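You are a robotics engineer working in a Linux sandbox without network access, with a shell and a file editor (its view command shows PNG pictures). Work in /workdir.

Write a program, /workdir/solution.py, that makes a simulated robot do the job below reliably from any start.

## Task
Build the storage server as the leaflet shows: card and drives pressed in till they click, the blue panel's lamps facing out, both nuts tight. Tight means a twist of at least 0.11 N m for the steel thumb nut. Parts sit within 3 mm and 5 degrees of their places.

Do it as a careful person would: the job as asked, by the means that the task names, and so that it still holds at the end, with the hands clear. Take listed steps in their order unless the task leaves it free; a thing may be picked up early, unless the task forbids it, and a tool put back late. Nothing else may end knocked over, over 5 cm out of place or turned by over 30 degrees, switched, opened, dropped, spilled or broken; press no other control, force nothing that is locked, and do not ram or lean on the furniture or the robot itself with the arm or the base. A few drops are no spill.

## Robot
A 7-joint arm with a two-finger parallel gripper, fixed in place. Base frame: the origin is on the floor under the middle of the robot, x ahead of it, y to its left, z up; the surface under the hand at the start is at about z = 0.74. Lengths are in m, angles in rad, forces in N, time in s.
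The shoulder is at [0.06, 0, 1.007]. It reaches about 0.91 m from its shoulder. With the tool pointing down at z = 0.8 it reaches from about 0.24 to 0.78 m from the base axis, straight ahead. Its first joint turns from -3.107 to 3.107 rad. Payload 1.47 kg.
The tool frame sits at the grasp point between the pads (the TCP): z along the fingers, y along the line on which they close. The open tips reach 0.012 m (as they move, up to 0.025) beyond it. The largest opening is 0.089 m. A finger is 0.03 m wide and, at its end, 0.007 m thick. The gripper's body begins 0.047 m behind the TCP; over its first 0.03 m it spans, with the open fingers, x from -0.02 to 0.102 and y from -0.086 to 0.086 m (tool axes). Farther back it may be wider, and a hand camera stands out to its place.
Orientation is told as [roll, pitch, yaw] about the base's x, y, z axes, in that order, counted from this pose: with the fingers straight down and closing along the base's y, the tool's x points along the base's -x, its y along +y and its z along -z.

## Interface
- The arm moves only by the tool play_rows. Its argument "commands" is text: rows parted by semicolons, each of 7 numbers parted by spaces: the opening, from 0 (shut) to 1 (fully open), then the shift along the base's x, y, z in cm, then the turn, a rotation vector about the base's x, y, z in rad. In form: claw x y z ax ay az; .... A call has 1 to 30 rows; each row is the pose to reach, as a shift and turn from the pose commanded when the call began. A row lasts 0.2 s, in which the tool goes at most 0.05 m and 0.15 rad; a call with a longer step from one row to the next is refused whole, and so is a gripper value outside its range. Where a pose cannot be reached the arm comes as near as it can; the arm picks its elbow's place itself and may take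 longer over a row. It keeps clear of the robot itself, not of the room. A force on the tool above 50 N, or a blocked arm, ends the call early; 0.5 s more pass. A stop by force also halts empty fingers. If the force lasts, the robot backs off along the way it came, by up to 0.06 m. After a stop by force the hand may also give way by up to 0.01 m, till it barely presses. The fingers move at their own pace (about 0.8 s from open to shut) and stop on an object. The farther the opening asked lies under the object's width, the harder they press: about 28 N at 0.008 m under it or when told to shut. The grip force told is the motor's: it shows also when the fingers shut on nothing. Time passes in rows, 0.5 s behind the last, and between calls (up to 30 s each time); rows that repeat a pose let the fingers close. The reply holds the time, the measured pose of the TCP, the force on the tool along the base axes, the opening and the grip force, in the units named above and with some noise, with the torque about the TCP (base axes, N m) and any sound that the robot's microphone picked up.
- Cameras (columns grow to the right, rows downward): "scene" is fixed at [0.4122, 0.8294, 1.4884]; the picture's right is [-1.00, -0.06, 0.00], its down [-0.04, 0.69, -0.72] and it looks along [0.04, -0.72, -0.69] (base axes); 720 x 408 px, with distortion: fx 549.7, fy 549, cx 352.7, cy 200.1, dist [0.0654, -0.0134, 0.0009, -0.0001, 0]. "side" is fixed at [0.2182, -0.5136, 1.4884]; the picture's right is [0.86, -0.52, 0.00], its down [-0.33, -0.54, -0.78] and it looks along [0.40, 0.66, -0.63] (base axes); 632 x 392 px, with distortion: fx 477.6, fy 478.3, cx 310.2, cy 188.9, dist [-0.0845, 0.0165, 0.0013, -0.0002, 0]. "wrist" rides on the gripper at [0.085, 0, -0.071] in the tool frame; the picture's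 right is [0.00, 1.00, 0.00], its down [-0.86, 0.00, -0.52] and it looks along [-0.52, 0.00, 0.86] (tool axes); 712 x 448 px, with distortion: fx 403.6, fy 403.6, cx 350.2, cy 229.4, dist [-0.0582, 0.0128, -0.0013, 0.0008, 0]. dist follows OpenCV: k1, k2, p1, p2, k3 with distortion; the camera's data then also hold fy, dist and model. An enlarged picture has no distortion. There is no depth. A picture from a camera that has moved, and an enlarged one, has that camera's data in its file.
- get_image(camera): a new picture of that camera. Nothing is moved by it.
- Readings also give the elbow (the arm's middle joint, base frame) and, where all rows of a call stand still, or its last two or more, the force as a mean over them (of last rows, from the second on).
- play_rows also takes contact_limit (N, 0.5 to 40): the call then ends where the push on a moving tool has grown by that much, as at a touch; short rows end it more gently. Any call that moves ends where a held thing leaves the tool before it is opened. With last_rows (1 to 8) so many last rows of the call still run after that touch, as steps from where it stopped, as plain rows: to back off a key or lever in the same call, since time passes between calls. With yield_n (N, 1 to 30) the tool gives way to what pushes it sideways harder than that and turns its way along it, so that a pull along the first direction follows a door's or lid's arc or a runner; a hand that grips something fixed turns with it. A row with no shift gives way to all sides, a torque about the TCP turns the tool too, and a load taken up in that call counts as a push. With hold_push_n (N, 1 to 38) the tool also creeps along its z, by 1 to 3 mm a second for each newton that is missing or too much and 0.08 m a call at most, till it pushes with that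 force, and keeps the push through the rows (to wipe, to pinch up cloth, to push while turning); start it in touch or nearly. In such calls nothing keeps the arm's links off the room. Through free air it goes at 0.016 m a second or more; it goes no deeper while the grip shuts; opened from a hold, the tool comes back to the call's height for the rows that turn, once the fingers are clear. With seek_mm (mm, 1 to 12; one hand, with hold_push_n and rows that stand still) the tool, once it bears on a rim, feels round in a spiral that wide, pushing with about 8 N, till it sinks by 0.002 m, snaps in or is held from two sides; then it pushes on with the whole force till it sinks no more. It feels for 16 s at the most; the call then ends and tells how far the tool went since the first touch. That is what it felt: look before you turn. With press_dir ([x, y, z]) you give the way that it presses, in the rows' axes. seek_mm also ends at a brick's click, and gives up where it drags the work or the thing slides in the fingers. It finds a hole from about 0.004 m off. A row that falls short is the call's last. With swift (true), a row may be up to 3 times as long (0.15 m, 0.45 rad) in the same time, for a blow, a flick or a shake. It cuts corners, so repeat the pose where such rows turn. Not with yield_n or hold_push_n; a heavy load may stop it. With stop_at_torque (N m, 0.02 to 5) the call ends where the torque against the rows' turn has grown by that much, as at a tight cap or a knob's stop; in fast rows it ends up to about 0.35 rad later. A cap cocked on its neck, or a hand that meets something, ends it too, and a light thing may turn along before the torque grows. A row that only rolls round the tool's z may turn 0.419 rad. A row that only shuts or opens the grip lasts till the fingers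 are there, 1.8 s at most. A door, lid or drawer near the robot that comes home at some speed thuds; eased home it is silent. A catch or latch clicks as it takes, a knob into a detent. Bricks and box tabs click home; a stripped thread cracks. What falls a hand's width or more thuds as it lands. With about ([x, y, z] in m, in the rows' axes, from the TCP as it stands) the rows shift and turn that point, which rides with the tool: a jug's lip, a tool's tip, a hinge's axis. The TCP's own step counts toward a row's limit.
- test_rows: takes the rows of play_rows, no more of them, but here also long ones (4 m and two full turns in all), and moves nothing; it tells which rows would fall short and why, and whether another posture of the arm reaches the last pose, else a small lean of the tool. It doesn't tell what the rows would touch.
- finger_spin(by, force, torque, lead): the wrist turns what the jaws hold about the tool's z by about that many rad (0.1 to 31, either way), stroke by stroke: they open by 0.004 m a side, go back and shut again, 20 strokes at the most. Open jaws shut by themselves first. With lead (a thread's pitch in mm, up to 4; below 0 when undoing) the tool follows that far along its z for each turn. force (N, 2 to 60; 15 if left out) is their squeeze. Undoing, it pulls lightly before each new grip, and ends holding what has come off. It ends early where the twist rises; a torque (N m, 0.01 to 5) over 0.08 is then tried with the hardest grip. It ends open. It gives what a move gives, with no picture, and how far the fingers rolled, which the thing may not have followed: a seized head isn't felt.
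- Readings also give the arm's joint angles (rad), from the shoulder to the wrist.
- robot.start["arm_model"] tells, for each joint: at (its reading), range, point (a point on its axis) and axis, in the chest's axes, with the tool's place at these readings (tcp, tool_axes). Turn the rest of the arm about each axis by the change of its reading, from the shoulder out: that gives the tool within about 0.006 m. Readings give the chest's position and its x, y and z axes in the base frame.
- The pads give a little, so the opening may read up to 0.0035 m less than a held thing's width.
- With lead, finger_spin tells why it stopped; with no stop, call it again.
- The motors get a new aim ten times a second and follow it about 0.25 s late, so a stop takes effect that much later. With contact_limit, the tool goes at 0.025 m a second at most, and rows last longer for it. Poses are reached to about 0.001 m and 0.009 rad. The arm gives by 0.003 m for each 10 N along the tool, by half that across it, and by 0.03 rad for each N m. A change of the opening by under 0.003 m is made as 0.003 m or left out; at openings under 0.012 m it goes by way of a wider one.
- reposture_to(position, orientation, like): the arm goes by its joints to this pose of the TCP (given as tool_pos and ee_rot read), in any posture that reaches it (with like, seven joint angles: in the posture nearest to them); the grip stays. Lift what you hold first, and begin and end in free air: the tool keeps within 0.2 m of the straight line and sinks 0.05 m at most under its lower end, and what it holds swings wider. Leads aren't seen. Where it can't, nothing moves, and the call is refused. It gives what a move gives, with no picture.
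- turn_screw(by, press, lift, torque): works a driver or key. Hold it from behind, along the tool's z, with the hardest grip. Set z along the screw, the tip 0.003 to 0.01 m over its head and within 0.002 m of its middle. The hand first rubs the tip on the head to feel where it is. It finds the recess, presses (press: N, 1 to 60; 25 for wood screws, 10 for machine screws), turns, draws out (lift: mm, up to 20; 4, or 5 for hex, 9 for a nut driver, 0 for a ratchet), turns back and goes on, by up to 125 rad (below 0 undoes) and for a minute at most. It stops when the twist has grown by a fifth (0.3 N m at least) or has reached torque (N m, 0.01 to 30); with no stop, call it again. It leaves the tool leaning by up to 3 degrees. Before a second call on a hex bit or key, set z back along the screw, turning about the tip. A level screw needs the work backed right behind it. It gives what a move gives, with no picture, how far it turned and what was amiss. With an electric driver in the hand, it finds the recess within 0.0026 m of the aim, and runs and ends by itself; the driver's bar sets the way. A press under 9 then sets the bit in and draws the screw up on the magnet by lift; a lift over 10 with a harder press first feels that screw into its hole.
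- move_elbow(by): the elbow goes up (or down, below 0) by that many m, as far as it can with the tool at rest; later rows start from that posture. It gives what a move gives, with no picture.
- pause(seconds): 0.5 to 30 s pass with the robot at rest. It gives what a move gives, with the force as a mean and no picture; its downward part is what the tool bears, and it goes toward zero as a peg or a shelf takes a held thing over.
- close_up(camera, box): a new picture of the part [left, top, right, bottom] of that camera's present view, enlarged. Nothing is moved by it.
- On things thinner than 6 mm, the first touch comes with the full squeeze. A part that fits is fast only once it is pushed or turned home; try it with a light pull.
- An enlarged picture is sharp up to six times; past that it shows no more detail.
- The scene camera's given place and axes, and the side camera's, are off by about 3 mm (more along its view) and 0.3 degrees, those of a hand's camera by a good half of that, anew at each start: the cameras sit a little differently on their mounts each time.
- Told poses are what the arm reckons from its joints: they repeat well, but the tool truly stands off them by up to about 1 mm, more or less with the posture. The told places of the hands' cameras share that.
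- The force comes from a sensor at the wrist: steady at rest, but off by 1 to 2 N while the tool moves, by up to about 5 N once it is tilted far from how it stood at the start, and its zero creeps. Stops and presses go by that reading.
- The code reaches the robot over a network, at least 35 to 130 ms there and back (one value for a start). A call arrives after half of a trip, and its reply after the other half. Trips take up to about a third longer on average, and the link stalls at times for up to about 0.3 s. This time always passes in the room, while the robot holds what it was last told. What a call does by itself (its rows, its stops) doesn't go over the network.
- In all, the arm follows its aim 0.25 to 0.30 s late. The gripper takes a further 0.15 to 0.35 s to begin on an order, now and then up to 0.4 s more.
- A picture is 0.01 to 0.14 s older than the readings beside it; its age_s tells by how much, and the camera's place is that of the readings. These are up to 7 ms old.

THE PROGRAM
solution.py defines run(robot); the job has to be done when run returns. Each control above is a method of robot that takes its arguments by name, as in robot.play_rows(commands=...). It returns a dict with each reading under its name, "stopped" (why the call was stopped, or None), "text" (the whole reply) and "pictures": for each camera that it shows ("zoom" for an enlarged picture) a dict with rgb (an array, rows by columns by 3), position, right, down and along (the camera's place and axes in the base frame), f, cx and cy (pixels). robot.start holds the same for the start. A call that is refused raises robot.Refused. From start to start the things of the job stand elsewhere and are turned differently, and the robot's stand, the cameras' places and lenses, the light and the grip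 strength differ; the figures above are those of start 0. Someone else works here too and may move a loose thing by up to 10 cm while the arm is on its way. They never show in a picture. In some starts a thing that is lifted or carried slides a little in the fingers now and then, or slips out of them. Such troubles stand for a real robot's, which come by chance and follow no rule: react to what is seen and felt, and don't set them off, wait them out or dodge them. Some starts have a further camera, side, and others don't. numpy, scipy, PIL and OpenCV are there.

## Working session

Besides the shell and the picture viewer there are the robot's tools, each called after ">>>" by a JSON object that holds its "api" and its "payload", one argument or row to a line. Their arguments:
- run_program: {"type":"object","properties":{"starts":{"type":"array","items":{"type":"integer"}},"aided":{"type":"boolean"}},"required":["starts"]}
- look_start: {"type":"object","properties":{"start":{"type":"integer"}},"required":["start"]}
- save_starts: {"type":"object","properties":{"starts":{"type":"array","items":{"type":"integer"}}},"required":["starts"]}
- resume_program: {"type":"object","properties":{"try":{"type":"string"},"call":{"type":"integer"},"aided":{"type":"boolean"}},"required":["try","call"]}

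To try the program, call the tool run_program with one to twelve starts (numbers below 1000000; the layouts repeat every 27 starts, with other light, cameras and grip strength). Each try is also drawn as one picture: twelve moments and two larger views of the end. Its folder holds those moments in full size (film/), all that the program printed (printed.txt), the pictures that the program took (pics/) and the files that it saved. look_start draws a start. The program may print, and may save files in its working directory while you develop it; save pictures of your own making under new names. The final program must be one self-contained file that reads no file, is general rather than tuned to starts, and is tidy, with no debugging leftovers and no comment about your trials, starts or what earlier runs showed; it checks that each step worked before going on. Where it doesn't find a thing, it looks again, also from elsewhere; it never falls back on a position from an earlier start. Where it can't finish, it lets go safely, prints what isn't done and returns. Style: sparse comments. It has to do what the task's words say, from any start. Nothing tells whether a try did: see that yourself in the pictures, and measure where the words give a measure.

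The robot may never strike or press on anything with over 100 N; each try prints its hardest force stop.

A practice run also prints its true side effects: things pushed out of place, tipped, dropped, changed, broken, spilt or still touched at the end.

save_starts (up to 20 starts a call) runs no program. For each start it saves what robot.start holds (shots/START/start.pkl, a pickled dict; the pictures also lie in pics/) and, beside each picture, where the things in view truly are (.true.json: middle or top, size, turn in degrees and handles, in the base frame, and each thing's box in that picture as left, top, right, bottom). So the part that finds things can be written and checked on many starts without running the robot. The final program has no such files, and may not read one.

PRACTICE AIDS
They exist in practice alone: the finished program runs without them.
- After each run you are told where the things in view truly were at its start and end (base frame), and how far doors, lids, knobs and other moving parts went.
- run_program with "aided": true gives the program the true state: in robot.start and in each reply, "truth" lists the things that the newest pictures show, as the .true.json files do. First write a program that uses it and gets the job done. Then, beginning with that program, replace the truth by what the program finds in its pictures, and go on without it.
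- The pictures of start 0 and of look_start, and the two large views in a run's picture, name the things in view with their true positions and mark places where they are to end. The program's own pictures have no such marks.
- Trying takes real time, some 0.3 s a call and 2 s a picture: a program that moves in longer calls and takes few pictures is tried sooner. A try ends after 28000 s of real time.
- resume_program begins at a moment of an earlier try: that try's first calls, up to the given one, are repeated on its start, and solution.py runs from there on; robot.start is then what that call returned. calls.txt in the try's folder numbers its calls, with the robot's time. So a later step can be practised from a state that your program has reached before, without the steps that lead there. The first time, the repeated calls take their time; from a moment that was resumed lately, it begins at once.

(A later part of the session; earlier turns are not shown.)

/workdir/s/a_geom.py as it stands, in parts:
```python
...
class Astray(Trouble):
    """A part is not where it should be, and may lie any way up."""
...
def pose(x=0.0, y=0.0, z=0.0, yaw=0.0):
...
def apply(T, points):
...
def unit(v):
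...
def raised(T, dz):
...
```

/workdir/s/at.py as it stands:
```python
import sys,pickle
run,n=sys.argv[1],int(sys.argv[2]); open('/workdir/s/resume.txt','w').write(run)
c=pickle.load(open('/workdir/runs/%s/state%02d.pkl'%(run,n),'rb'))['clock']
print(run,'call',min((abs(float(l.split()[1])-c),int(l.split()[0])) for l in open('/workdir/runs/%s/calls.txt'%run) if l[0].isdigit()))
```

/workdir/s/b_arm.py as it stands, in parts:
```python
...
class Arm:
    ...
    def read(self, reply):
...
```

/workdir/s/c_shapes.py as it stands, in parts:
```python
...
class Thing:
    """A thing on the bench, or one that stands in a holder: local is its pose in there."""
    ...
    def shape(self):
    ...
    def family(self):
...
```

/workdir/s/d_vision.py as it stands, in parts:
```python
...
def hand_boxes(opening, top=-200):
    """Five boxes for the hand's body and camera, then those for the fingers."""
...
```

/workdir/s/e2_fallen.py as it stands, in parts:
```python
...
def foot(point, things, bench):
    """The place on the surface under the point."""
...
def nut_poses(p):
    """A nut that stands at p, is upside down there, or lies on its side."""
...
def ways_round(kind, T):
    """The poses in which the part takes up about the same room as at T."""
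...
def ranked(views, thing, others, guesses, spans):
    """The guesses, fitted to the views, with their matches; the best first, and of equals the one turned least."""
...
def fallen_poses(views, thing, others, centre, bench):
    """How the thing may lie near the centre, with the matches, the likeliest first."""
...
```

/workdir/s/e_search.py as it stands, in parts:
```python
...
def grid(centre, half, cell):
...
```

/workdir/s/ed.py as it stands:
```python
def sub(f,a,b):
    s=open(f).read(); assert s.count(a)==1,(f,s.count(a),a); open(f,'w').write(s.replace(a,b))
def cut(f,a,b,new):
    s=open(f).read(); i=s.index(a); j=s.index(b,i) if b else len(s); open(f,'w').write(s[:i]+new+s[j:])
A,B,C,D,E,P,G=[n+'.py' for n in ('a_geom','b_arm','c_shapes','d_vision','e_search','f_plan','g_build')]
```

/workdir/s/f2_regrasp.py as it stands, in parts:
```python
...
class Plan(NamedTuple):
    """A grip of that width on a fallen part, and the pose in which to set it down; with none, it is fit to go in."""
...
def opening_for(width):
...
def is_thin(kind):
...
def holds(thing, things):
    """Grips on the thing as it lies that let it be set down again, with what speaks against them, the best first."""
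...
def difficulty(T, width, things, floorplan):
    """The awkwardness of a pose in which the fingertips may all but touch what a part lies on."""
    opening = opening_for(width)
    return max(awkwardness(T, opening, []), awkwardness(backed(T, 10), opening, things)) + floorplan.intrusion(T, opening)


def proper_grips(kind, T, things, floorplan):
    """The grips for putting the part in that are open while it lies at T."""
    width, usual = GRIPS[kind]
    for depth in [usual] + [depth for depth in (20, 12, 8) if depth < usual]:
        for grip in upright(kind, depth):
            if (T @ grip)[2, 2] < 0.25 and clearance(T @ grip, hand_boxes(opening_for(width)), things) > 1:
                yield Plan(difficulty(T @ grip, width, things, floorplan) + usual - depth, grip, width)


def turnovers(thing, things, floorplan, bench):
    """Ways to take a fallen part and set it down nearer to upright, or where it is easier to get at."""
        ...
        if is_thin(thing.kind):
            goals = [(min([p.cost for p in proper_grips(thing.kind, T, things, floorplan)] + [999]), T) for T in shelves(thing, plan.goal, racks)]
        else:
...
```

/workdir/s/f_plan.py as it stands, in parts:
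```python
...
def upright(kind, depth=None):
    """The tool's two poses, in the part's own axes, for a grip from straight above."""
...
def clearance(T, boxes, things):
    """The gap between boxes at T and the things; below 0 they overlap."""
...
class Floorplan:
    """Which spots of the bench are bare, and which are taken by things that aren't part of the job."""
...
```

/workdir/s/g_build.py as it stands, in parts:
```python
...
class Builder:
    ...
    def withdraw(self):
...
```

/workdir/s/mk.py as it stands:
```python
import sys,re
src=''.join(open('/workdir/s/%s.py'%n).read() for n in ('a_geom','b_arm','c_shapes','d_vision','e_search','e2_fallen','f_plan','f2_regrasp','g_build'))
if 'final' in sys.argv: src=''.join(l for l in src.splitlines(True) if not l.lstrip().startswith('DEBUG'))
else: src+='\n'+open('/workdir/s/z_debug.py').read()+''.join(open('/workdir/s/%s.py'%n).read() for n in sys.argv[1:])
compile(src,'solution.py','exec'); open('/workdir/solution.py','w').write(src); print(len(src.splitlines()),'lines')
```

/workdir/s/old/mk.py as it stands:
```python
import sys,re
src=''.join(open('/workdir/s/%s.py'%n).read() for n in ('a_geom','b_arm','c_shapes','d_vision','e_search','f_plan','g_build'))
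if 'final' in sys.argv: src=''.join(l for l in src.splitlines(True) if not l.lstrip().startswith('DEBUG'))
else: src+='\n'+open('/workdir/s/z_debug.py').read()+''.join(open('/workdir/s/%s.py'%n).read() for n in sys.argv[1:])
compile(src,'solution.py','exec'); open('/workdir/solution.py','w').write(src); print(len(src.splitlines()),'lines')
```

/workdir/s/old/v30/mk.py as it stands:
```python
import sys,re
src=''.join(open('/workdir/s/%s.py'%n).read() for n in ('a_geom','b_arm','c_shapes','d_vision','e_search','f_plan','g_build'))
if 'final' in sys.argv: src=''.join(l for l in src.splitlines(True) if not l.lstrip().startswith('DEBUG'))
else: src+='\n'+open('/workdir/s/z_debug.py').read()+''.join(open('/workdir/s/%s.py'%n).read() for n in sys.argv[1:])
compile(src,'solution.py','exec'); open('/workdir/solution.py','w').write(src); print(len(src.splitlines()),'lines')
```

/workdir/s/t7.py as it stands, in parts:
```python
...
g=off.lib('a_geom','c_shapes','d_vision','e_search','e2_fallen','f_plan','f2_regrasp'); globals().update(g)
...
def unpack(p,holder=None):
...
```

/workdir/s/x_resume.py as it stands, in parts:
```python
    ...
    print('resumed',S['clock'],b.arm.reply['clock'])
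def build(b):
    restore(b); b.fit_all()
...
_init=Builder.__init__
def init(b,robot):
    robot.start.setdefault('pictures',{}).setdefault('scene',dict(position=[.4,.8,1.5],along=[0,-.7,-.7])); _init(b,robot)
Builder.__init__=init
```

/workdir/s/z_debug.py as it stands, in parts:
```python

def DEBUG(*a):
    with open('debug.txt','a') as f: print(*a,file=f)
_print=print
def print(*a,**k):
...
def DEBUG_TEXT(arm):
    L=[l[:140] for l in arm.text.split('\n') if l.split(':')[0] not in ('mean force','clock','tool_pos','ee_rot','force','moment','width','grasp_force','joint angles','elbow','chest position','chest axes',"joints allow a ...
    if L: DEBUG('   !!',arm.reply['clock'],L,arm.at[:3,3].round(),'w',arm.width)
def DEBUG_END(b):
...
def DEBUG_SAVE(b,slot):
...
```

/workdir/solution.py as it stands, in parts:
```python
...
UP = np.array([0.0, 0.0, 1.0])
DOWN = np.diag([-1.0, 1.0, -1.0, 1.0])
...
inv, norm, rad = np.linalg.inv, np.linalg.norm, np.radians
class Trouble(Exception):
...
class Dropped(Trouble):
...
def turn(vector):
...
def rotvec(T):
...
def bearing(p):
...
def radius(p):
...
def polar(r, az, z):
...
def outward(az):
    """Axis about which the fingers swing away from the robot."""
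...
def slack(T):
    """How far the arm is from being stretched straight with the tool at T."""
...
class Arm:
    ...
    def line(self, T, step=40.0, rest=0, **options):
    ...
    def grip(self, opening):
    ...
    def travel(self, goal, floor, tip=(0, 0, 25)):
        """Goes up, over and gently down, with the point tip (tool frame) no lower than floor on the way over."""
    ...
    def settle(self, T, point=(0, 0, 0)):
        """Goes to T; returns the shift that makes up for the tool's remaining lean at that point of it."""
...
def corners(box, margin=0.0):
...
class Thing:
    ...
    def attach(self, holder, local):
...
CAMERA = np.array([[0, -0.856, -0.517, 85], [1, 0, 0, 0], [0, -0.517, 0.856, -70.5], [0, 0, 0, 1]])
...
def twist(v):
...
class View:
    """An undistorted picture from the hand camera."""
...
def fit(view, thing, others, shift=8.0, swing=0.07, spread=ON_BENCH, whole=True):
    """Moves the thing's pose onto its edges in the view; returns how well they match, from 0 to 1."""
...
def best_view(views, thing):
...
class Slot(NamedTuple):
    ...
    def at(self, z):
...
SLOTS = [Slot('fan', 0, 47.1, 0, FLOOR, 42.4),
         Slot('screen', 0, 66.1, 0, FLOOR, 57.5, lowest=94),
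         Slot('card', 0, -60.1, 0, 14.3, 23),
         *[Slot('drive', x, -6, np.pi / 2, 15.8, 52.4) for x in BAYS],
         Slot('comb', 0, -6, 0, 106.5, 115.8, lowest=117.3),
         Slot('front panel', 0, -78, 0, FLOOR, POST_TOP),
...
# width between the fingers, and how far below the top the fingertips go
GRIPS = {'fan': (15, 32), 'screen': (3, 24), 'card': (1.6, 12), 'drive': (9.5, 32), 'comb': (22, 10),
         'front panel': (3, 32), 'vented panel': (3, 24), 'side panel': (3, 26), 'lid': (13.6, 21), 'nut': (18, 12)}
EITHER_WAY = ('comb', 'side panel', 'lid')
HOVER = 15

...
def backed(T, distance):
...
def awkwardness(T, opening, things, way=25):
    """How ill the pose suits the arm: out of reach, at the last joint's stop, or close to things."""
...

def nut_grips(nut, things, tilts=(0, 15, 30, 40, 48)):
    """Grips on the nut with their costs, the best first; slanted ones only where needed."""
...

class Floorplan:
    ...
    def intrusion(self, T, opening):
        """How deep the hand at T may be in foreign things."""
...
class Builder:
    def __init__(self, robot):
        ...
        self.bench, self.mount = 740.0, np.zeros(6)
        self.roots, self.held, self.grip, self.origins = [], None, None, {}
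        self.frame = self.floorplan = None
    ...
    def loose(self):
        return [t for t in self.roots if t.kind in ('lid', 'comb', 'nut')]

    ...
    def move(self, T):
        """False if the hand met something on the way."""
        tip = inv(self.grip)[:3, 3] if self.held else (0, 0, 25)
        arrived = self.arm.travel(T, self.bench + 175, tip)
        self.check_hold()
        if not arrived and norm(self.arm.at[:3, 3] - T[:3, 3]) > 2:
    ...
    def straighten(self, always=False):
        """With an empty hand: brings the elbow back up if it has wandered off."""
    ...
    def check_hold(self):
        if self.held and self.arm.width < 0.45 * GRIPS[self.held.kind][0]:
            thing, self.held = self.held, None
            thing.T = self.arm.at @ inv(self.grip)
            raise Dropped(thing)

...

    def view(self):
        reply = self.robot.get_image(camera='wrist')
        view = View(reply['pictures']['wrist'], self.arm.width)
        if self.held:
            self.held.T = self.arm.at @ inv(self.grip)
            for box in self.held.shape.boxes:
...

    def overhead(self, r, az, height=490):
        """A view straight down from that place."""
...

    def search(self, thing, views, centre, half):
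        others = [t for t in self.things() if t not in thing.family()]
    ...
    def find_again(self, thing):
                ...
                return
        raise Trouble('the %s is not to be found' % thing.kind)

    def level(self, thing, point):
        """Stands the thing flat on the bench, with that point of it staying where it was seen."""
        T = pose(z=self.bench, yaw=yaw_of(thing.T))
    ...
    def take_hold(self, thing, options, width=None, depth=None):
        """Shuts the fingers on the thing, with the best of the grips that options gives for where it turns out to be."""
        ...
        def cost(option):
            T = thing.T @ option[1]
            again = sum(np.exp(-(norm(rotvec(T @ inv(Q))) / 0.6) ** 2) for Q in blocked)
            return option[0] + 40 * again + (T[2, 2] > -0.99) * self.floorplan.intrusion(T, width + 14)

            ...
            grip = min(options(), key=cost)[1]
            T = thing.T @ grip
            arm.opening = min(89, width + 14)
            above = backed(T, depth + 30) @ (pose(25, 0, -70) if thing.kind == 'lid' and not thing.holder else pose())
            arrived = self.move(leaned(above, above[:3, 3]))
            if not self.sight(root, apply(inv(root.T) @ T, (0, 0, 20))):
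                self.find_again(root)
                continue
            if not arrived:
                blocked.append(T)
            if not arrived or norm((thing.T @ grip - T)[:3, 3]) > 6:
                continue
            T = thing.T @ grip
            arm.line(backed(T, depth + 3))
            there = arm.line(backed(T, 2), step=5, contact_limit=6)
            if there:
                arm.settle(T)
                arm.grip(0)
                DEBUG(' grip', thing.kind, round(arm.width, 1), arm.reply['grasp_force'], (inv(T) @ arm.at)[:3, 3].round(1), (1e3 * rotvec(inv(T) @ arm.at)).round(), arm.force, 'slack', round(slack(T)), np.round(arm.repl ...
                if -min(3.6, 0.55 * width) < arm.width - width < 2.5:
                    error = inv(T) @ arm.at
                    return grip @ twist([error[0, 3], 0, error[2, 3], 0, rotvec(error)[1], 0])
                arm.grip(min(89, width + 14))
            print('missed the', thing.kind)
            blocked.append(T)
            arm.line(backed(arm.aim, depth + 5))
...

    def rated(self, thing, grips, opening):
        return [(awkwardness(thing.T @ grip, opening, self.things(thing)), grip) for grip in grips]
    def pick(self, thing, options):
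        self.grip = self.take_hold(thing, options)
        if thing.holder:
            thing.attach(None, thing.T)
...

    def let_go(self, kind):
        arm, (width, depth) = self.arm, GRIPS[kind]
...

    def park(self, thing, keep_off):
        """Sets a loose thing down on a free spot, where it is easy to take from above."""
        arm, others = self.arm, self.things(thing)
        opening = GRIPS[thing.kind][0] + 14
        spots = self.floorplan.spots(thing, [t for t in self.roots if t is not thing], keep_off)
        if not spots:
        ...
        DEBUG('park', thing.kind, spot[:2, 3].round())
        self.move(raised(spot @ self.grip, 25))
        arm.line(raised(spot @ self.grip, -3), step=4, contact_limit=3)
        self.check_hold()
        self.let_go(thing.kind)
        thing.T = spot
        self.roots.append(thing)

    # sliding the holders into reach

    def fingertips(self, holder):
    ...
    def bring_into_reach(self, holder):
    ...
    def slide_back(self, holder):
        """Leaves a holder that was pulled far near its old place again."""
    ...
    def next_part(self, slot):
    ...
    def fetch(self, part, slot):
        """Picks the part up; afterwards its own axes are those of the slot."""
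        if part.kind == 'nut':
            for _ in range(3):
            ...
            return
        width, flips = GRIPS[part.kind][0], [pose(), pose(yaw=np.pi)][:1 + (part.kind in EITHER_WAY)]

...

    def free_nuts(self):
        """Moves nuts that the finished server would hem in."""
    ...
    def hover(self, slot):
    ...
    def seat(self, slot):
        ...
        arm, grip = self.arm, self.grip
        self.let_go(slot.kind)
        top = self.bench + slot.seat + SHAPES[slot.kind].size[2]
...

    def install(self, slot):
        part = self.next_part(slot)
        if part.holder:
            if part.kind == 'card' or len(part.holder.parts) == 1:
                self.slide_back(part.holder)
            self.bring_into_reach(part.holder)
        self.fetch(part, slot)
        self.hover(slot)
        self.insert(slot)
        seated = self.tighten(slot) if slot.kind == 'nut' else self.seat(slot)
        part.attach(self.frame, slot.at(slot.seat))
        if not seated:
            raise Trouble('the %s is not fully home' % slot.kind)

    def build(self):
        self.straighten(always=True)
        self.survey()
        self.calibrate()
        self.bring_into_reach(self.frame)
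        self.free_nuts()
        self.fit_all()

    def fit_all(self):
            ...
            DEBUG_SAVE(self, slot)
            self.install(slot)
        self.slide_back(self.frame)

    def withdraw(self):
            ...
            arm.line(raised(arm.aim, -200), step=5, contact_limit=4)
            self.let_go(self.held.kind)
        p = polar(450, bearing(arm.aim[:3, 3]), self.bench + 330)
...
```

```bash
cd /workdir/s; cat > t17.py <<'EOF'
exec(open('dr.py').read())
import time
g['DEBUG']=lambda *a:None
R=pickle.load(open('res%s.pkl'%sys.argv[1],'rb'))
fp=Floorplan.__new__(Floorplan); fp.xy=grid((500,0),560,2.5); fp.foreign=np.zeros((449,449),bool); fp.unseen=fp.xy[...,0]<280; fp.relief=fp.foreign+700.
deg=lambda T:round(np.degrees(np.arccos(np.clip(-T[2,2],-1,1)))*np.sign(T[2,0]))
for n,(name,kind,T,roots,bench,m) in sorted(R.items()):
    if m<.4 or 'panel' in kind and abs(T[2,1])>.95 or sys.argv[2:] and kind not in sys.argv[2:]: continue
    things=[t for p in roots for t in unpack(p).family()]+[Thing('bench',pose(z=bench))]
    t=Thing(kind,T); t.fallen=True; t0=time.time(); s='%d %s %s'%(n,kind,T[2,:3].round(1))
    for step in range(4):
        if kind in('nut','comb','lid'):
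            if step and t.T[2,2]>.999: s+=' OK'; break
        else:
            p=min(proper_grips(kind,t.T,things,fp),key=lambda p:p.cost,default=None)
            if p and p.cost<120: s+=' | proper %.0f tilt %d OK'%(p.cost,deg(t.T@p.grip)); break
        p=min(turnovers(t,things,fp,bench),key=lambda p:p.cost,default=None)
        if not p: s+=' | none'; break
        s+=' | c%.0f w%.0f %d>%d up%s fall %.0f'%(p.cost,p.width,deg(t.T@p.grip),deg(p.goal@p.grip),p.goal[2,:3].round().astype(int),apply(p.goal,t.shape.points)[:,2].min()-bench)
        t.T=raised(p.goal,0 if is_thin(kind) else bench-apply(p.goal,t.shape.points)[:,2].min())
    print(s,'%.0fs'%(time.time()-t0),flush=True)
EOF
(timeout 570 python3 t17.py 0 > o1.txt 2>&1 & timeout 570 python3 t17.py 1 > o2.txt 2>&1; wait); cat o1.txt o2.txt | sort -n | cut -c1-220
```

```text
0 fan [-0.2 -0.   1. ] | proper 0 tilt 12 OK 0s
1 card [ 0.1 -1.  -0. ] | c79 w24 7>0 up[ 0 -1  0] fall 108 | proper 1 tilt 90 OK 57s
2 drive [0.1 1.  0. ] | c79 w70 -11>-10 up[0 1 0] fall 0 | c21 w70 -30>60 up[0 0 1] fall 0 | proper 0 tilt 0 OK 5s
3 drive [0.1 1.  0.1] | c77 w70 -8>0 up[0 1 0] fall 0 | c22 w70 -30>60 up[0 0 1] fall 0 | proper 0 tilt 0 OK 5s
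4 comb [ 0. -0.  1.] | c9 w22 3>0 up[0 0 1] fall 0 OK 5s
8 lid [0.1 0.  1. ] | c13 w14 -3>0 up[0 0 1] fall 0 OK 12s
10 card [ 0.2  1.  -0. ] | none 15s
11 drive [ 0.5 -0.8  0.2] | none 3s
12 drive [ 0.5 -0.8  0.2] | c85 w70 32>0 up[ 0 -1  0] fall 0 | c21 w70 -30>60 up[0 0 1] fall 0 | proper 0 tilt 0 OK 5s
13 front panel [-0.8  0.4  0.5] | proper 0 tilt 60 OK 0s
15 side panel [0. 0. 1.] | proper 5 tilt 0 OK 0s
16 lid [0. 0. 1.] | c13 w14 0>0 up[0 0 1] fall 0 OK 13s
17 screen [-0.1  1.  -0.1] | c85 w80 8>0 up[0 1 0] fall 108 | proper 5 tilt -90 OK 21s
18 card [ 0.  1. -0.] | c93 w84 -1>0 up[0 1 0] fall 102 | proper 1 tilt -90 OK 34s
19 drive [0.1 1.  0. ] | c93 w70 14>10 up[0 1 0] fall 0 | c21 w70 -30>60 up[0 0 1] fall 0 | proper 0 tilt 0 OK 6s
20 drive [0.1 1.  0.1] | c91 w70 -14>-10 up[0 1 0] fall 0 | c22 w70 -30>60 up[0 0 1] fall 0 | proper 0 tilt 0 OK 7s
21 comb [0.1 0.1 1. ] | c12 w22 26>20 up[0 0 1] fall 0 OK 6s
22 front panel [-0.  -0.3  1. ] | none 2s
23 lid [ 0.8 -0.1  0.5] | c14 w14 -29>30 up[0 0 1] fall 0 OK 15s
24 screen [-0.   0.1  1. ] | proper 6 tilt 7 OK 0s
25 card [-0.2 -1.   0. ] | c85 w24 30>20 up[ 0 -1  0] fall 108 | proper 1 tilt 90 OK 32s
26 drive [-0. -1. -0.] | c29 w70 53>-40 up[0 0 1] fall 0 | proper 0 tilt 0 OK 4s
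27 drive [ 0.1 -0.4  0.9] | c11 w70 8>30 up[0 0 1] fall 0 | proper 0 tilt 0 OK 7s
28 comb [-0.  0.  1.] | c49 w22 38>40 up[0 0 1] fall 3 OK 4s
32 lid [-0.  0.  1.] | c13 w14 1>0 up[0 0 1] fall 0 OK 11s
33 nut [-0. -0.  1.] | c21 w18 -2>0 up[0 0 1] fall 0 OK 36s
35 comb [0. 1. 0.] | c55 w15 -30>60 up[-1  0  0] fall 0 | c17 w22 60>-30 up[0 0 1] fall 0 OK 15s
37 nut [-0. -0.  1.] | c28 w18 2>0 up[0 0 1] fall 0 OK 16s
38 comb [ 0. -0. -1.] | c61 w22 -30>60 up[-1  0  0] fall 0 | c21 w22 -30>60 up[0 0 1] fall 0 OK 15s
41 comb [ 0. -0. -1.] | c59 w22 -30>60 up[1 0 0] fall 0 | c17 w22 60>-30 up[0 0 1] fall 0 OK 14s
43 nut [-0.  0.  1.] | c31 w18 10>10 up[0 0 1] fall 0 OK 17s
44 comb [-0.2  0.1  1. ] | c59 w22 63>50 up[0 0 1] fall 0 OK 3s
45 nut [ 0. -0.  1.] | c26 w18 1>0 up[0 0 1] fall 0 OK 25s
47 comb [-0.  1. -0.] | c57 w15 50>-40 up[1 0 0] fall 0 | c17 w22 60>-30 up[0 0 1] fall 0 OK 23s
48 nut [-1. -0.  0.] | c64 w18 32>30 up[-1  0  0] fall 0 | c45 w18 -30>60 up[0 0 1] fall 5 OK 25s
49 nut [-0. -0.  1.] | none 14s
50 comb [-0.   0.1  1. ] | c9 w22 -3>0 up[0 0 1] fall 0 OK 7s
51 nut [ 0. -0. -1.] | c134 w18 9>10 up[ 0  0 -1] fall 0 | c87 w18 60>-30 up[ 0 -1  0] fall 8 | c42 w18 60>-30 up[0 0 1] fall 6 OK 53s
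52 nut [ 0.1  0.  -1. ] | c86 w18 56>-30 up[1 0 0] fall 9 | c42 w18 60>-30 up[0 0 1] fall 6 OK 28s
53 comb [ 0.  0. -1.] | c63 w22 39>-50 up[1 0 0] fall 0 | c17 w22 60>-30 up[0 0 1] fall 0 OK 11s
55 nut [-0. -0.  1.] | c25 w18 -1>0 up[0 0 1] fall 0 OK 19s
56 comb [ 0.1  0.1 -1. ] | c101 w22 7>10 up[ 0  0 -1] fall 0 | c57 w22 -30>60 up[-1  0  0] fall 0 | c21 w22 -30>60 up[0 0 1] fall 0 OK 18s
```

```bash
cd /workdir; python3 w/mont.py w/a.png 2 1 w/f_11.png w/f_22.png w/f_49.png w/f_10.png; cd s; cat > t18.py <<'EOF'
exec(open('t17.py').read().split('for n,')[0].replace("R=pickle.load(open('res%s.pkl'%sys.argv[1],'rb'))","R={**pickle.load(open('res0.pkl','rb')),**pickle.load(open('res1.pkl','rb'))}"))
for n in (10,11,22,49):
    name,kind,T,roots,bench,m=R[n]; things=[t for p in roots for t in unpack(p).family()]+[Thing('bench',pose(z=bench))]
    t=Thing(kind,T); t.fallen=True
    print(n,kind,t.middle,[(o.kind,round(clearance(T,t.shape.boxes,[o]),1)) for o in things if clearance(T,t.shape.boxes,[o])<25])
    if kind!='nut': print([(d,[(o.kind,round(clearance(T@G,hand_boxes(12.5),[o]),1)) for o in things if clearance(T@G,hand_boxes(12.5),[o])<2]) for d in (20,8) for G in upright(kind,d)])
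    print(len(holds(t,things)))
EOF
python3 t18.py | cut -c1-400
```

```text
10 card [513.45 137.85 748.75] [('frame', np.float64(-0.1)), ('comb', np.float64(-4.0)), ('bench', np.float64(0.6))]
[(20, [('lid', np.float64(-57.3)), ('bench', np.float64(-54.4))]), (20, [('lid', np.float64(-57.3)), ('bench', np.float64(-54.4))]), (8, [('lid', np.float64(-57.3)), ('bench', np.float64(-54.6))]), (8, [('lid', np.float64(-57.3)), ('bench', np.float64(-54.6))])]
0
11 drive [622.54 227.47 780.46] [('drive rack', np.float64(-1.4)), ('screen', np.float64(-3.9)), ('frame', np.float64(-0.8)), ('bench', np.float64(8.0))]
[(20, [('frame', np.float64(-14.0))]), (20, [('frame', np.float64(-14.0))]), (8, [('frame', np.float64(-14.0))]), (8, [('frame', np.float64(-14.0))])]
0
22 front panel [ 661.32 -122.43  801.31] [('panel rack', np.float64(-0.5)), ('vented panel', np.float64(-1.9)), ('bench', np.float64(8.4))]
[(20, [('vented panel', np.float64(-3.2))]), (20, [('vented panel', np.float64(-3.2))]), (8, [('vented panel', np.float64(0.1))]), (8, [('vented panel', np.float64(0.1))])]
0
49 nut [705.84 -89.14 753.18] [('panel rack', np.float64(-0.1)), ('vented panel', np.float64(16.7)), ('side panel', np.float64(23.0)), ('bench', np.float64(7.4))]
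0
```

View /workdir/w/a.png

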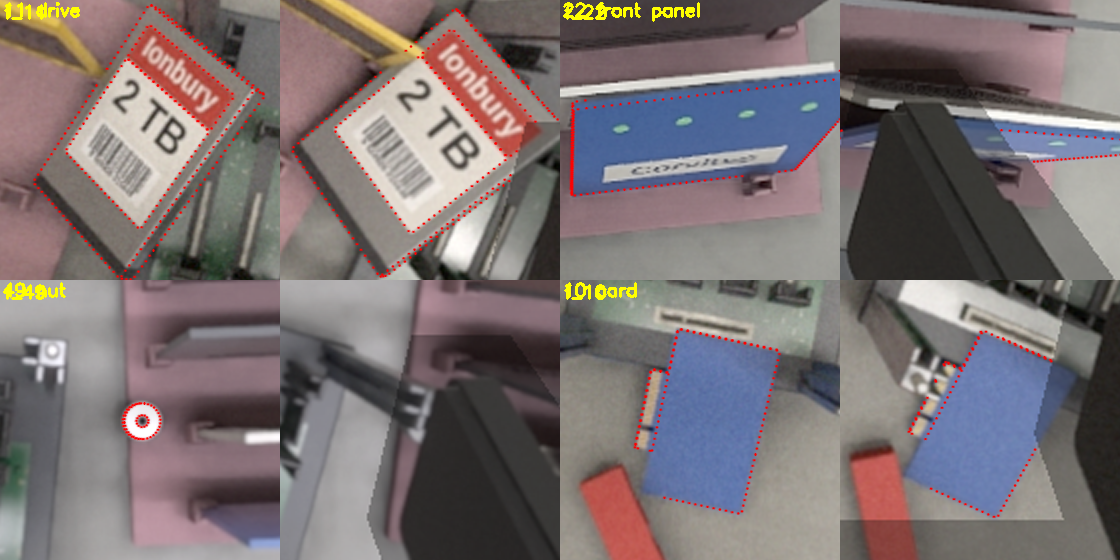

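```bash
cd /workdir/s; python3 - <<'EOF'
exec(open('ed.py').read())
R='f2_regrasp.py'
sub(R,'''    opening = opening_for(width)
    return max(awkwardness(T, opening, []), awkwardness(backed(T, 10), opening, things)) + floorplan.intrusion(T, opening)
''','''    opening = opening_for(width)
    if T[2, 2] > 0.25 or clearance(T, hand_boxes(opening), things) < 0.3:
        return np.inf
    return max(awkwardness(T, opening, []), awkwardness(backed(T, 10), opening, things)) + floorplan.intrusion(T, opening)
''')
cut(R,'def proper_grips(','def turnovers(','''def proper_grips(kind, T, things, floorplan):
    """The grips with which the part is put in, while it lies at T."""
    width, usual = GRIPS[kind]
    return [Plan(difficulty(T @ grip, width, things, floorplan) + usual - depth, grip, width)
            for depth in (usual, 20, 12, 8) if depth <= usual for grip in upright(kind, depth)]


''')
sub(R,'''(min([p.cost for p in proper_grips(thing.kind, T, things, floorplan)] + [999]), T)''','''(min(p.cost for p in proper_grips(thing.kind, T, things, floorplan)), T)''')
sub(P,"EITHER_WAY = ('comb', 'side panel', 'lid')","EITHER_WAY = ('comb', 'side panel', 'lid')\nLOOSE = ('comb', 'lid', 'nut')")
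sub(P,"""GRIPS = {'fan': (15, 32), 'screen': (3, 24), 'card': (1.6, 12), 'drive': (9.5, 32), 'comb': (22, 10),
         'front panel': (3, 32), 'vented panel': (3, 24), 'side panel': (3, 26), 'lid': (13.6, 21), 'nut': (18, 12)}""",
"""GRIPS = {'fan': (15, 32), 'screen': (3, 31), 'card': (1.6, 15), 'drive': (9.5, 32), 'comb': (22, 10.5),
         'front panel': (3, 32), 'vented panel': (3, 31), 'side panel': (3, 28), 'lid': (13.6, 22.5), 'nut': (18, 12)}""")
sub(G,"if t.kind in ('lid', 'comb', 'nut')]","if t.kind in LOOSE]")
sub(G,"self.roots, self.held, self.grip, self.origins = [], None, None, {}","self.roots, self.origins = [], {}\n        self.held = self.grip = self.span = None")
sub(G,'''        tip = inv(self.grip)[:3, 3] if self.held else (0, 0, 25)
        arrived = self.arm.travel(T, self.bench + 175, tip)
''','''        tip, floor = inv(self.grip)[:3, 3] if self.held else (0, 0, 25), self.bench + 175
        if self.held and self.held.fallen:
            tip = apply(inv(self.held.T @ self.grip), self.held.middle)
        if self.held and self.held.fallen or max(T[2, 2], self.arm.aim[2, 2]) > -0.6:
            floor += 60
        arrived = self.arm.travel(T, floor, tip)
''')
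sub(G,'''self.arm.width < 0.45 * GRIPS[self.held.kind][0]:''','''self.arm.width < 0.45 * self.span:''')
sub(G,'''raise Dropped(thing)''','''raise Astray(thing, 'slipped out of the fingers')''')
cut(G,'    def view(self):','        if self.held:\n            self.held.T','''    def view(self, zoom=False):
        if zoom:
            h, w = self.robot.start['pictures']['wrist']['rgb'].shape[:2]
            picture = self.robot.close_up(camera='wrist', box=[w // 4, h // 6, 3 * w // 4, 2 * h // 3])['pictures']['zoom']
        else:
            picture = self.robot.get_image(camera='wrist')['pictures']['wrist']
        view = View(picture, self.arm.width)
''')
cut(G,'    def overhead(','    def search(','''    def overhead(self, r, az, height=490, lean=0.0, zoom=False):
        """A view down from that place, leaning outward by lean."""
        if not self.held:
            self.arm.opening = 89
        T = turn((0.543 + lean) * outward(az)) @ pose(yaw=az + np.pi) @ DOWN
        self.move(pose(*polar(r, az, self.bench + height)) @ T @ pose(*-CAMERA[:3, 3]))
        return self.view(zoom)

    def views_of(self, point, offsets, height, zoom=False):
        """Views of the point from places so far beyond it and beside it, and that high above it."""
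        for beyond, beside in offsets:
            r = np.clip(radius(point), 470, 630) + beyond
            lean = np.arctan2(radius(point) - r, height) - 0.1
            yield self.overhead(r, bearing(point) + beside / r, point[2] - self.bench + height, lean, zoom)

''')
sub(G,'''                return
        raise Trouble('the %s is not to be found' % thing.kind)

    def level''','''                return
        if thing.kind in LOOSE:
            raise Astray(thing, 'does not stand on the bench')
        raise Trouble('the %s is not to be found' % thing.kind)

    def level''')
cut(G,'''            T = thing.T @ grip
            arm.line(backed(T, depth + 3))''','    def rated(','''            T = thing.T @ grip
            arm.line(backed(T, depth + 3))
            if self.close_on(thing, grip, width, depth + 5):
                return
            blocked.append(T)
        raise Trouble('the %s cannot be gripped' % thing.kind)

    def close_on(self, thing, grip, width, way):
        """Goes in to the grip and shuts the fingers; if they don't hold that width, backs off by way again."""
        arm, T, opening = self.arm, thing.T @ grip, self.arm.opening
        if arm.line(backed(T, 2), step=5, contact_limit=6):
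            arm.settle(T)
            arm.grip(0)
            DEBUG(' grip', thing.kind, round(arm.width, 1), arm.reply['grasp_force'], (inv(T) @ arm.at)[:3, 3].round(1), (1e3 * rotvec(inv(T) @ arm.at)).round(), arm.force, 'slack', round(slack(T)), np.round(arm.reply['joint angles'], 2)[[2, 6]])
            if -min(3.6, 0.55 * width) < arm.width - width < 2.5:
                error = inv(T) @ arm.at
                self.grip, self.span = grip @ twist([error[0, 3], 0, error[2, 3], 0, rotvec(error)[1], 0]), width
                return True
            arm.grip(opening)
        print('missed the', thing.kind)
        arm.line(backed(arm.aim, way))
        return False

''')
sub(G,'''            again = sum(np.exp(-(norm(rotvec(T @ inv(Q))) / 0.6) ** 2) for Q in blocked)
            return option[0] + 40 * again + (T''','''            return option[0] + 40 * likeness(T, blocked) + (T''')
sub(P,'''def nut_grips(''','''def likeness(T, tried):
    """How many of the tried poses of the tool are turned much like T."""
    return sum(np.exp(-(norm(rotvec(T @ inv(Q))) / 0.6) ** 2) for Q in tried)


def nut_grips(''')
sub(G,"        self.grip = self.take_hold(thing, options)\n","        self.take_hold(thing, options)\n")
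cut(G,'    def let_go(','    def park(','''    def let_go(self):
        arm, kind, self.held = self.arm, self.held.kind, None
        arm.grip(np.clip(self.span + (4 if kind == 'drive' else 5.5), 12.5, 89))
        arm.line(backed(arm.aim, GRIPS[kind][1] + 4), step=12)

''')
sub(G,"self.let_go(thing.kind)","self.let_go()"); sub(G,"self.let_go(slot.kind)","self.let_go()"); sub(G,"self.let_go(self.held.kind)","self.let_go()")
sub(G,'''    # sliding the holders into reach
''','''    # fallen parts

    def locate(self, thing):
        """Finds out how a fallen part lies: near where it was last known to be, or else farther off."""
        last = thing.middle
        for beyond, beside in ((0, 0), (0, 260), (0, -260), (-220, 0), (220, 0), (0, 0), (0, 520), (0, -520)):
            r = np.clip(radius(last) + beyond, 300, 850)
            centre = polar(r, bearing(last) + beside / r, self.bench)
            views = list(self.views_of(centre, ((0, 0), (70, 110), (70, -110), (-110, -90), (-110, 90)), 400))
            found = fallen_poses(views, thing, self.things(), centre, self.bench)
            DEBUG('fallen', thing.kind, centre.round(), [(round(m, 2), T[:3, 3].round()) for m, T in found[:4]])
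            for match, T in found[:3 if thing.kind == 'nut' else 1]:
                if match > 0.33 and self.confirm(thing, T):
                    return self.recheck(thing, views)
        raise Trouble('the %s is not to be found' % thing.kind)

    def confirm(self, thing, T):
        """Looks closely whether the part lies at T, and which way round."""
        p = apply(T @ inv(thing.T), thing.middle)
        views = list(self.views_of(p, ((80, 0), (-50, 110), (-50, -110)), 300, zoom=True))
        guesses = [T] + nut_poses(foot(p, self.things(), self.bench)) if thing.kind == 'nut' else ways_round(thing.kind, T)
        found = ranked(views, thing, self.things(), guesses, (8, 5, 3, 2))
        DEBUG('confirm', [(round(m, 2), T[2, :3].round(2)) for m, T in found[:4]], apply(found[0][1] @ inv(thing.T), thing.middle).round(1))
        match, T = found[0]
        if match > 0.3:
            thing.T = T
        return match > 0.3

    def recheck(self, fallen, views):
        """Notes which things the fallen part has pushed aside."""
        for root in self.roots:
            if norm(root.T[:2, 3] - fallen.T[:2, 3]) < norm(root.shape.size[:2]) + 130:
                before, others = root.T, self.things() + [fallen]
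                view = best_view(views, root)
                if fit(view, root, others, 12, 0 if root.kind == 'nut' else 0.15) < 0.3 or np.abs(root.T - before).max() < 2:
                    root.T = before
                DEBUG('  recheck', root.kind, (root.T - before)[:2, 3].round(1))

    def recover(self, thing):
        """Rights a part that went astray: a loose one ends standing on the bench, any other in the hand."""
        if thing in self.roots:
            self.roots.remove(thing)
        thing.fallen, tried = True, []
        for _ in range(10):
            self.straighten()
            self.locate(thing)
            things = self.things() + [Thing('bench', pose(z=self.bench))]
            if thing.kind in LOOSE and stands_free(thing, self.things(), self.bench):
                thing.fallen = False
                self.level(thing, (0, 0, 0))
                return self.roots.append(thing)
            plans = [] if thing.kind in LOOSE else [plan._replace(cost=plan.cost + self.placing(thing, plan.grip)[0])
                                                    for plan in proper_grips(thing.kind, thing.T, things, self.floorplan)]
            if tried or all(plan.cost > 40 for plan in plans):
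                plans += turnovers(thing, things, self.floorplan, self.bench)
            plan = min(plans, key=lambda plan: plan.cost + 40 * likeness(thing.T @ plan.grip, tried), default=None)
            if not plan or plan.cost > 500:
                break
            DEBUG('plan', round(plan.cost), plan.width, 'tool', (thing.T @ plan.grip)[:3, 2].round(2), None if plan.goal is None else (plan.goal[2].round(1), (plan.goal @ plan.grip)[:3, 2:].T.round(2)))
            try:
                if not self.take_up(thing, plan):
                    tried.append(thing.T @ plan.grip)
                elif plan.goal is None:
                    return
                else:
                    self.set_down(plan.goal)
                    tried = []
            except Astray as trouble:
                print(trouble)
        raise Trouble('the %s cannot be taken up as it lies' % thing.kind)

    def take_up(self, thing, plan):
        arm, T = self.arm, thing.T @ plan.grip
        arm.opening = opening_for(plan.width)
        if not (self.move(backed(T, 52)) and self.close_on(thing, plan.grip, plan.width, 45)):
            return False
        way = max((UP, unit(UP - T[:3, 2]), -T[:3, 2]), key=lambda way: round(min(
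            [3] + [clearance(pose(*s * way) @ thing.T, thing.shape.boxes, self.things()) for s in (10, 20, 35, 50)])))
        self.held = thing
        free = arm.line(pose(*40 * way) @ arm.aim, step=5, contact_limit=10)
        self.check_hold()
        if not free:
            self.let_go()
        return free

    def set_down(self, goal):
        thing = self.held
        self.move(raised(goal @ self.grip, 25))
        self.arm.line(raised(goal @ self.grip, -3), step=4, contact_limit=3)
        self.check_hold()
        self.let_go()
        thing.T = goal

    def persist(self, step, *args):
        """Does the step; after a part went astray in it, rights that and begins the step again."""
        for _ in range(5):
            try:
                return step(*args)
            except Astray as trouble:
                print(trouble)
                self.recover(trouble.thing)
        raise Trouble('parts keep going astray')

    # sliding the holders into reach
''')
sub(G,'''        self.move(raised(spot @ self.grip, 25))
        arm.line(raised(spot @ self.grip, -3), step=4, contact_limit=3)
        self.check_hold()
        self.let_go()
        thing.T = spot
''','''        self.set_down(spot)
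''')
sub(G,"        arm, others = self.arm, self.things(thing)\n        opening = GRIPS[thing.kind][0] + 14\n","        others, opening = self.things(thing), GRIPS[thing.kind][0] + 14\n")
sub(R,'def turnovers(','''def stands_free(thing, things, bench):
    """Whether the thing stands upright on the bare bench."""
    base = apply(thing.T, corners(np.array([-thing.shape.size, thing.shape.size]) * (1, 1, 0)))
    return thing.T[2, 2] > 0.98 and np.abs(base[:, 2] - bench).max() < 2.5 and clearance(raised(thing.T, -3), thing.shape.boxes, things) > -0.5


def turnovers(''')
cut(G,'        width, flips = GRIPS','    def free_nuts(','''        opening = GRIPS[part.kind][0] + 14
        self.pick(part, lambda: [(cost + self.placing(part, grip)[0], grip) for cost, grip in self.rated(part, upright(part.kind), opening)])

    def placing(self, part, grip):
        """How awkward it is to put the part into the next slot with the grip, and the grip in that slot's axes."""
        slot = SLOTS[len(self.frame.parts)]
        there, opening = self.frame.T @ slot.at(slot.release), GRIPS[part.kind][0] + 6
        grips = [grip, pose(yaw=np.pi) @ grip][:1 + (part.kind in EITHER_WAY)]
        return min(((awkwardness(there @ grip, opening, self.things(part)), grip) for grip in grips), key=lambda option: option[0])

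''')
sub(G,'''        """Picks the part up; afterwards its own axes are those of the slot."""\n''','')
cut(G,'    def install(','    def build(','''    def install(self, slot):
        part = self.held or self.next_part(slot)
        if part.holder:
            if part.kind == 'card' or len(part.holder.parts) == 1:
                self.slide_back(part.holder)
            self.bring_into_reach(part.holder)
        if not self.held:
            self.fetch(part, slot)
        self.grip = self.placing(part, self.grip)[1]
        self.hover(slot)
        self.insert(slot)
        home = self.tighten(slot) if slot.kind == 'nut' else self.seat(slot)
        part.fallen = False
        part.attach(self.frame, slot.at(slot.seat))
        if not home:
            raise Trouble('the %s is not fully home' % slot.kind)

''')
sub(G,'''        self.bring_into_reach(self.frame)
        self.free_nuts()
''','''        self.persist(self.bring_into_reach, self.frame)
        self.persist(self.free_nuts)
''')
sub(G,"            self.install(slot)\n","            self.persist(self.install, slot)\n")
s=open('x_resume.py').read().replace("_init(b,robot)","robot.start['pictures'].setdefault('wrist',dict(rgb=robot.get_image(camera='wrist')['pictures']['wrist']['rgb'])); _init(b,robot)"); open('x_resume.py','w').write(s)
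EOF
python3 mk.py x_resume; python3 at.py 029_start167 7; python3 -m pyflakes ../solution.py 2>&1 | head
```

```text
1997 lines
029_start167 call (0.0, 243)
python3.13: No module named pyflakes
```

>>> {"api": "resume_program", "payload": {
  "try": "029_start167",
  "call": 243
}}

```text
start 167: the program ran to its end; ended at 1245 s after 213 calls; force stops 0; side effects: none; picture: runs/038_start167/film.png
truly, at the start (base frame, m): server frame middle [0.665, 0.024, 0.807], turned -100.0 degrees; server fan middle [0.737, 0.305, 0.788], turned -90.0 degrees; dust screen middle [0.737, 0.211, 0.796], turned -90.0 degrees; drive comb middle [0.474, 0.007, 0.748], turned 33.0 degrees; front panel middle [0.659, -0.167, 0.803], turned -92.0 degrees; vented panel middle [0.696, -0.168, 0.803], turned -92.0 degrees; side panel middle [0.733, -0.169, 0.803], turned -92.0 degrees; side panel middle [0.77, -0.17, 0.803], turned -92.0 degrees; server lid middle [0.479, -0.175, 0.754], turned 57.0 degrees; hard drive middle [0.637, 0.324, 0.798], turned -90.0 degrees; hard drive middle [0.637, 0.28, 0.798], turned -90.0 degrees; hard drive middle [0.637, 0.236, 0.798], turned -90.0 degrees; hard drive middle [0.638, 0.192, 0.798], turned -90.0 degrees; controller card middle [0.543, 0.257, 0.777], turned -90.0 degrees; steel thumb nut middle [0.487, 0.116, 0.747], turned -96.0 degrees; steel thumb nut middle [0.384, 0.053, 0.747], turned -17.0 degrees
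truly, at the end (base frame, m): server frame middle [0.649, 0.028, 0.807], turned -100.0 degrees; server fan middle [0.695, 0.019, 0.792], turned -100.0 degrees; dust screen middle [0.714, 0.017, 0.8], turned -100.0 degrees; drive comb middle [0.643, 0.029, 0.854], turned -100.0 degrees; front panel middle [0.572, 0.041, 0.807], turned -100.0 degrees; vented panel middle [0.725, 0.014, 0.807], turned -100.0 degrees; side panel middle [0.639, -0.031, 0.807], turned 170.0 degrees; side panel middle [0.659, 0.087, 0.807], turned 170.0 degrees; server lid middle [0.649, 0.028, 0.878], turned 80.0 degrees; hard drive middle [0.637, -0.007, 0.806], turned -100.0 degrees; hard drive middle [0.641, 0.017, 0.806], turned -100.0 degrees; hard drive middle [0.645, 0.041, 0.806], turned -100.0 degrees; hard drive middle [0.649, 0.064, 0.806], turned -100.0 degrees; controller card middle [0.587, 0.039, 0.784], turned -100.0 degrees; steel thumb nut middle [0.715, -0.045, 0.874], turned -30.0 degrees; steel thumb nut middle [0.582, 0.1, 0.874], turned 43.0 degrees
resumed 497.5 497.5
the lid slipped out of the fingers
the server is built
END 15 1245.1
```

```bash
cd /workdir; grep -n -A22 "== lid" runs/038_start167/debug.txt | cut -c1-260; grep -A6 "== comb" runs/038_start167/debug.txt | cut -c1-200; grep -E "proud|lowered" runs/038_start167/debug.txt | tr '\n' ' '
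```

```text
42:== lid 771.1
43-  sight lid 0.67 [-0.4 -0.  -0. ] [ 0.  0. -1.]
44- grip lid 13.6 27.8 [ 0.2  0.1 -0.2] [2. 0. 3.] [-2.   0.5  4.2] slack 267 [-0.17  0.1 ]
45-   !! 786.4 ['stopped in row 5: the held thing left the tool; the commanded pose is now the measured one'] [ 479. -175.  917.] w 0.0
46-## the lid slipped out of the fingers
47-fallen lid [ 478. -175.  740.] [(np.float64(0.61), array([ 480., -177.,  739.])), (np.float64(0.61), array([ 480., -177.,  739.])), (np.float64(0.61), array([ 480., -177.,  739.])), (np.float64(0.61), array([ 480., -177.,  739.]))]
48-confirm [(np.float64(0.6), array([ 0., -0.,  1.])), (np.float64(0.6), array([-0.,  0.,  1.])), (np.float64(0.76), array([ 0.,  0., -1.])), (np.float64(0.76), array([-0., -0., -1.]))] [ 480.1 -176.6  753.6]
49-  recheck panel rack [0. 0.]
50-  sight lid 0.66 [ 0.1 -0.  -0. ] [-0. -0.  0.]
51- grip lid 13.6 28.3 [ 0.2 -0.3 -0.1] [-2.  2. -1.] [-0.3 -0.3  0.4] slack 265 [-0.12  0.12]
52-  settled [0. 0.] [0.3 0.4 0.1] [ 1. -3.  3.] [0.06 0.24] 108
53-  lowered lid 124.2 release 124.3
54-  proud 0.3
55-== nut 851.0
56-  sight nut 0.42 [ 0.6  1.  -0. ] [-0. -0. -0.]
57- grip nut 16.8 28.3 [-0.3 -0.4  0.4] [-4.  4.  2.] [-0.4  0.2  0.1] slack 393 [0.15 1.74]
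58-  sight frame 0.47 [ 0.5 -0.3 -0.4] [-1.  0. -1.]
59-  settled [0. 0.] [0.  0.  0.1] [-0.  1. -1.] [0.08 0.02] 164
60-  lowered nut 132.3 release 127.0
61-  spin 1.0 ['chest axes: [[1.0, 0.0, 0.0], [0.0, 1.0, 0.0], [0.0, 0.0, 1.0]]', 'fingers rolled: 18.5', 'strokes: 7']
62-  spin 1.8 ['chest axes: [[1.0, 0.0, 0.0], [0.0, 1.0, 0.0], [0.0, 0.0, 1.0]]', 'fingers rolled: 15.708', 'strokes: 6']
63-  spin 2.9 ['fingers rolled: 3.822', 'strokes: 4', 'stopped: the twist at the wrist rose to the torque asked for']
64-  proud 0.2
== comb 497.5
  sight comb 0.53 [ 0.9  0.7 -0. ] [0. 0. 2.]
 grip comb 22.0 27.8 [-0.1 -0.3  0.4] [-2. -4.  3.] [-0.3  0.   0.8] slack 306 [-0.01 -0.56]
  sight frame 0.51 [ 0.2 -0.2  0.1] [ 0. -1.  0.]
  settled [0. 0.] [-0.3  0.3  0.1] [-0.  0. -2.] [-0.1   1.77] 117
  lowered comb 112.9 release 112.8
  proud 0.8
  lowered comb 112.9 release 112.8   proud 0.8   lowered front panel 11.9 release 12   proud 0.1   lowered vented panel 30.2 release 30.0   proud 0.2   lowered side panel 39.5 release 40.0   proud 0.4   lowered side panel 39.9 release 40.0   proud 0.2   lowered lid 124.2 release 124.3   proud 0.3   lowered nut 132.3 release 127.0   proud 0.2   lowered nut 132.2 release 127.0   proud 0.3 
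```

```bash
cd /workdir/s; cat > x_rec.py <<'EOF'

DROPS,LAST,SKIP=eval(open('/workdir/s/drops.txt').read())
def drop_on_way(b,goal,rng):
    arm=b.arm; paths=[]; play=arm.play
    arm.play=lambda path,**k:(paths.extend(path),True)[1]
    arm.travel(goal,b.bench+175,inv(b.grip)[:3,3]); arm.play=play
    n=int(rng.integers(2,len(paths)-1)); part=(paths+[paths[-1]]*3)[:n+2]; w=GRIPS[b.held.kind][0]
    rows=[((0 if i<n-1 else (w+12)/89),*(T[:3,3]-arm.aim[:3,3])/10,*rotvec(T@inv(arm.aim))) for i,T in enumerate(part)]
    arm.read(b.robot.play_rows(commands=';'.join(' '.join('%.5f'%v for v in r) for r in rows[:30]))); arm.aim=part[:30][-1]
    arm.grip(w+12); arm.grip(0); DEBUG('dropped',b.held.kind,'row',n,'of',len(paths))
    b.check_hold()
_hover=Builder.hover; done=set()
def hover(b,slot):
    i=len(b.frame.parts)
    if i in DROPS and i not in done:
        done.add(i); drop_on_way(b,b.frame.T@slot.at(max(slot.mouth+15,155))@b.grip,np.random.default_rng([int(abs(b.frame.T[0,3]*1000)),i]))
    _hover(b,slot)
Builder.hover=hover
def fit_all(b):
    for slot in SLOTS[len(b.frame.parts):LAST]:
        i=len(b.frame.parts); DEBUG_SAVE(b,slot)
        try:
            if i not in SKIP: b.persist(b.install,slot)
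            if i in DROPS: _print('OK',slot.kind)
        except Trouble as t:
            print('FAILED',t); b.withdraw()
        if len(b.frame.parts)==i: Thing(slot.kind,slot.at(slot.seat),b.frame)
Builder.fit_all=fit_all
_recover=Builder.recover
def recover(b,thing):
    import pickle
    pack=lambda t:(t.kind,t.local,[pack(p) for p in t.parts],b.origins.get(t))
    loc=b.locate
    def locate(thing):
        loc(thing); recover.log.append((thing.kind,thing.T,[pack(t) for t in b.roots],b.bench,np.packbits(b.floorplan.foreign),np.packbits(b.floorplan.unseen),b.floorplan.xy[0,0])); pickle.dump(recover.log,open('located.pkl','wb'))
    b.locate=locate
    try: return _recover(b,thing)
    finally: del b.locate
recover.log=[]; Builder.recover=recover
EOF
sed -i "s/^def DEBUG(\*a):/np.set_printoptions(legacy='1.25',suppress=True,linewidth=250)\ndef DEBUG(*a):/" z_debug.py
sed -i "s/'w',arm.width)/'w',arm.width)/; s/print(\*a,file=f)/print(*[str(x).replace('array','') for x in a],file=f)/" z_debug.py
echo "({0,1,2,3},4,())" > drops.txt; python3 mk.py x_rec
```

```text
2014 lines
```

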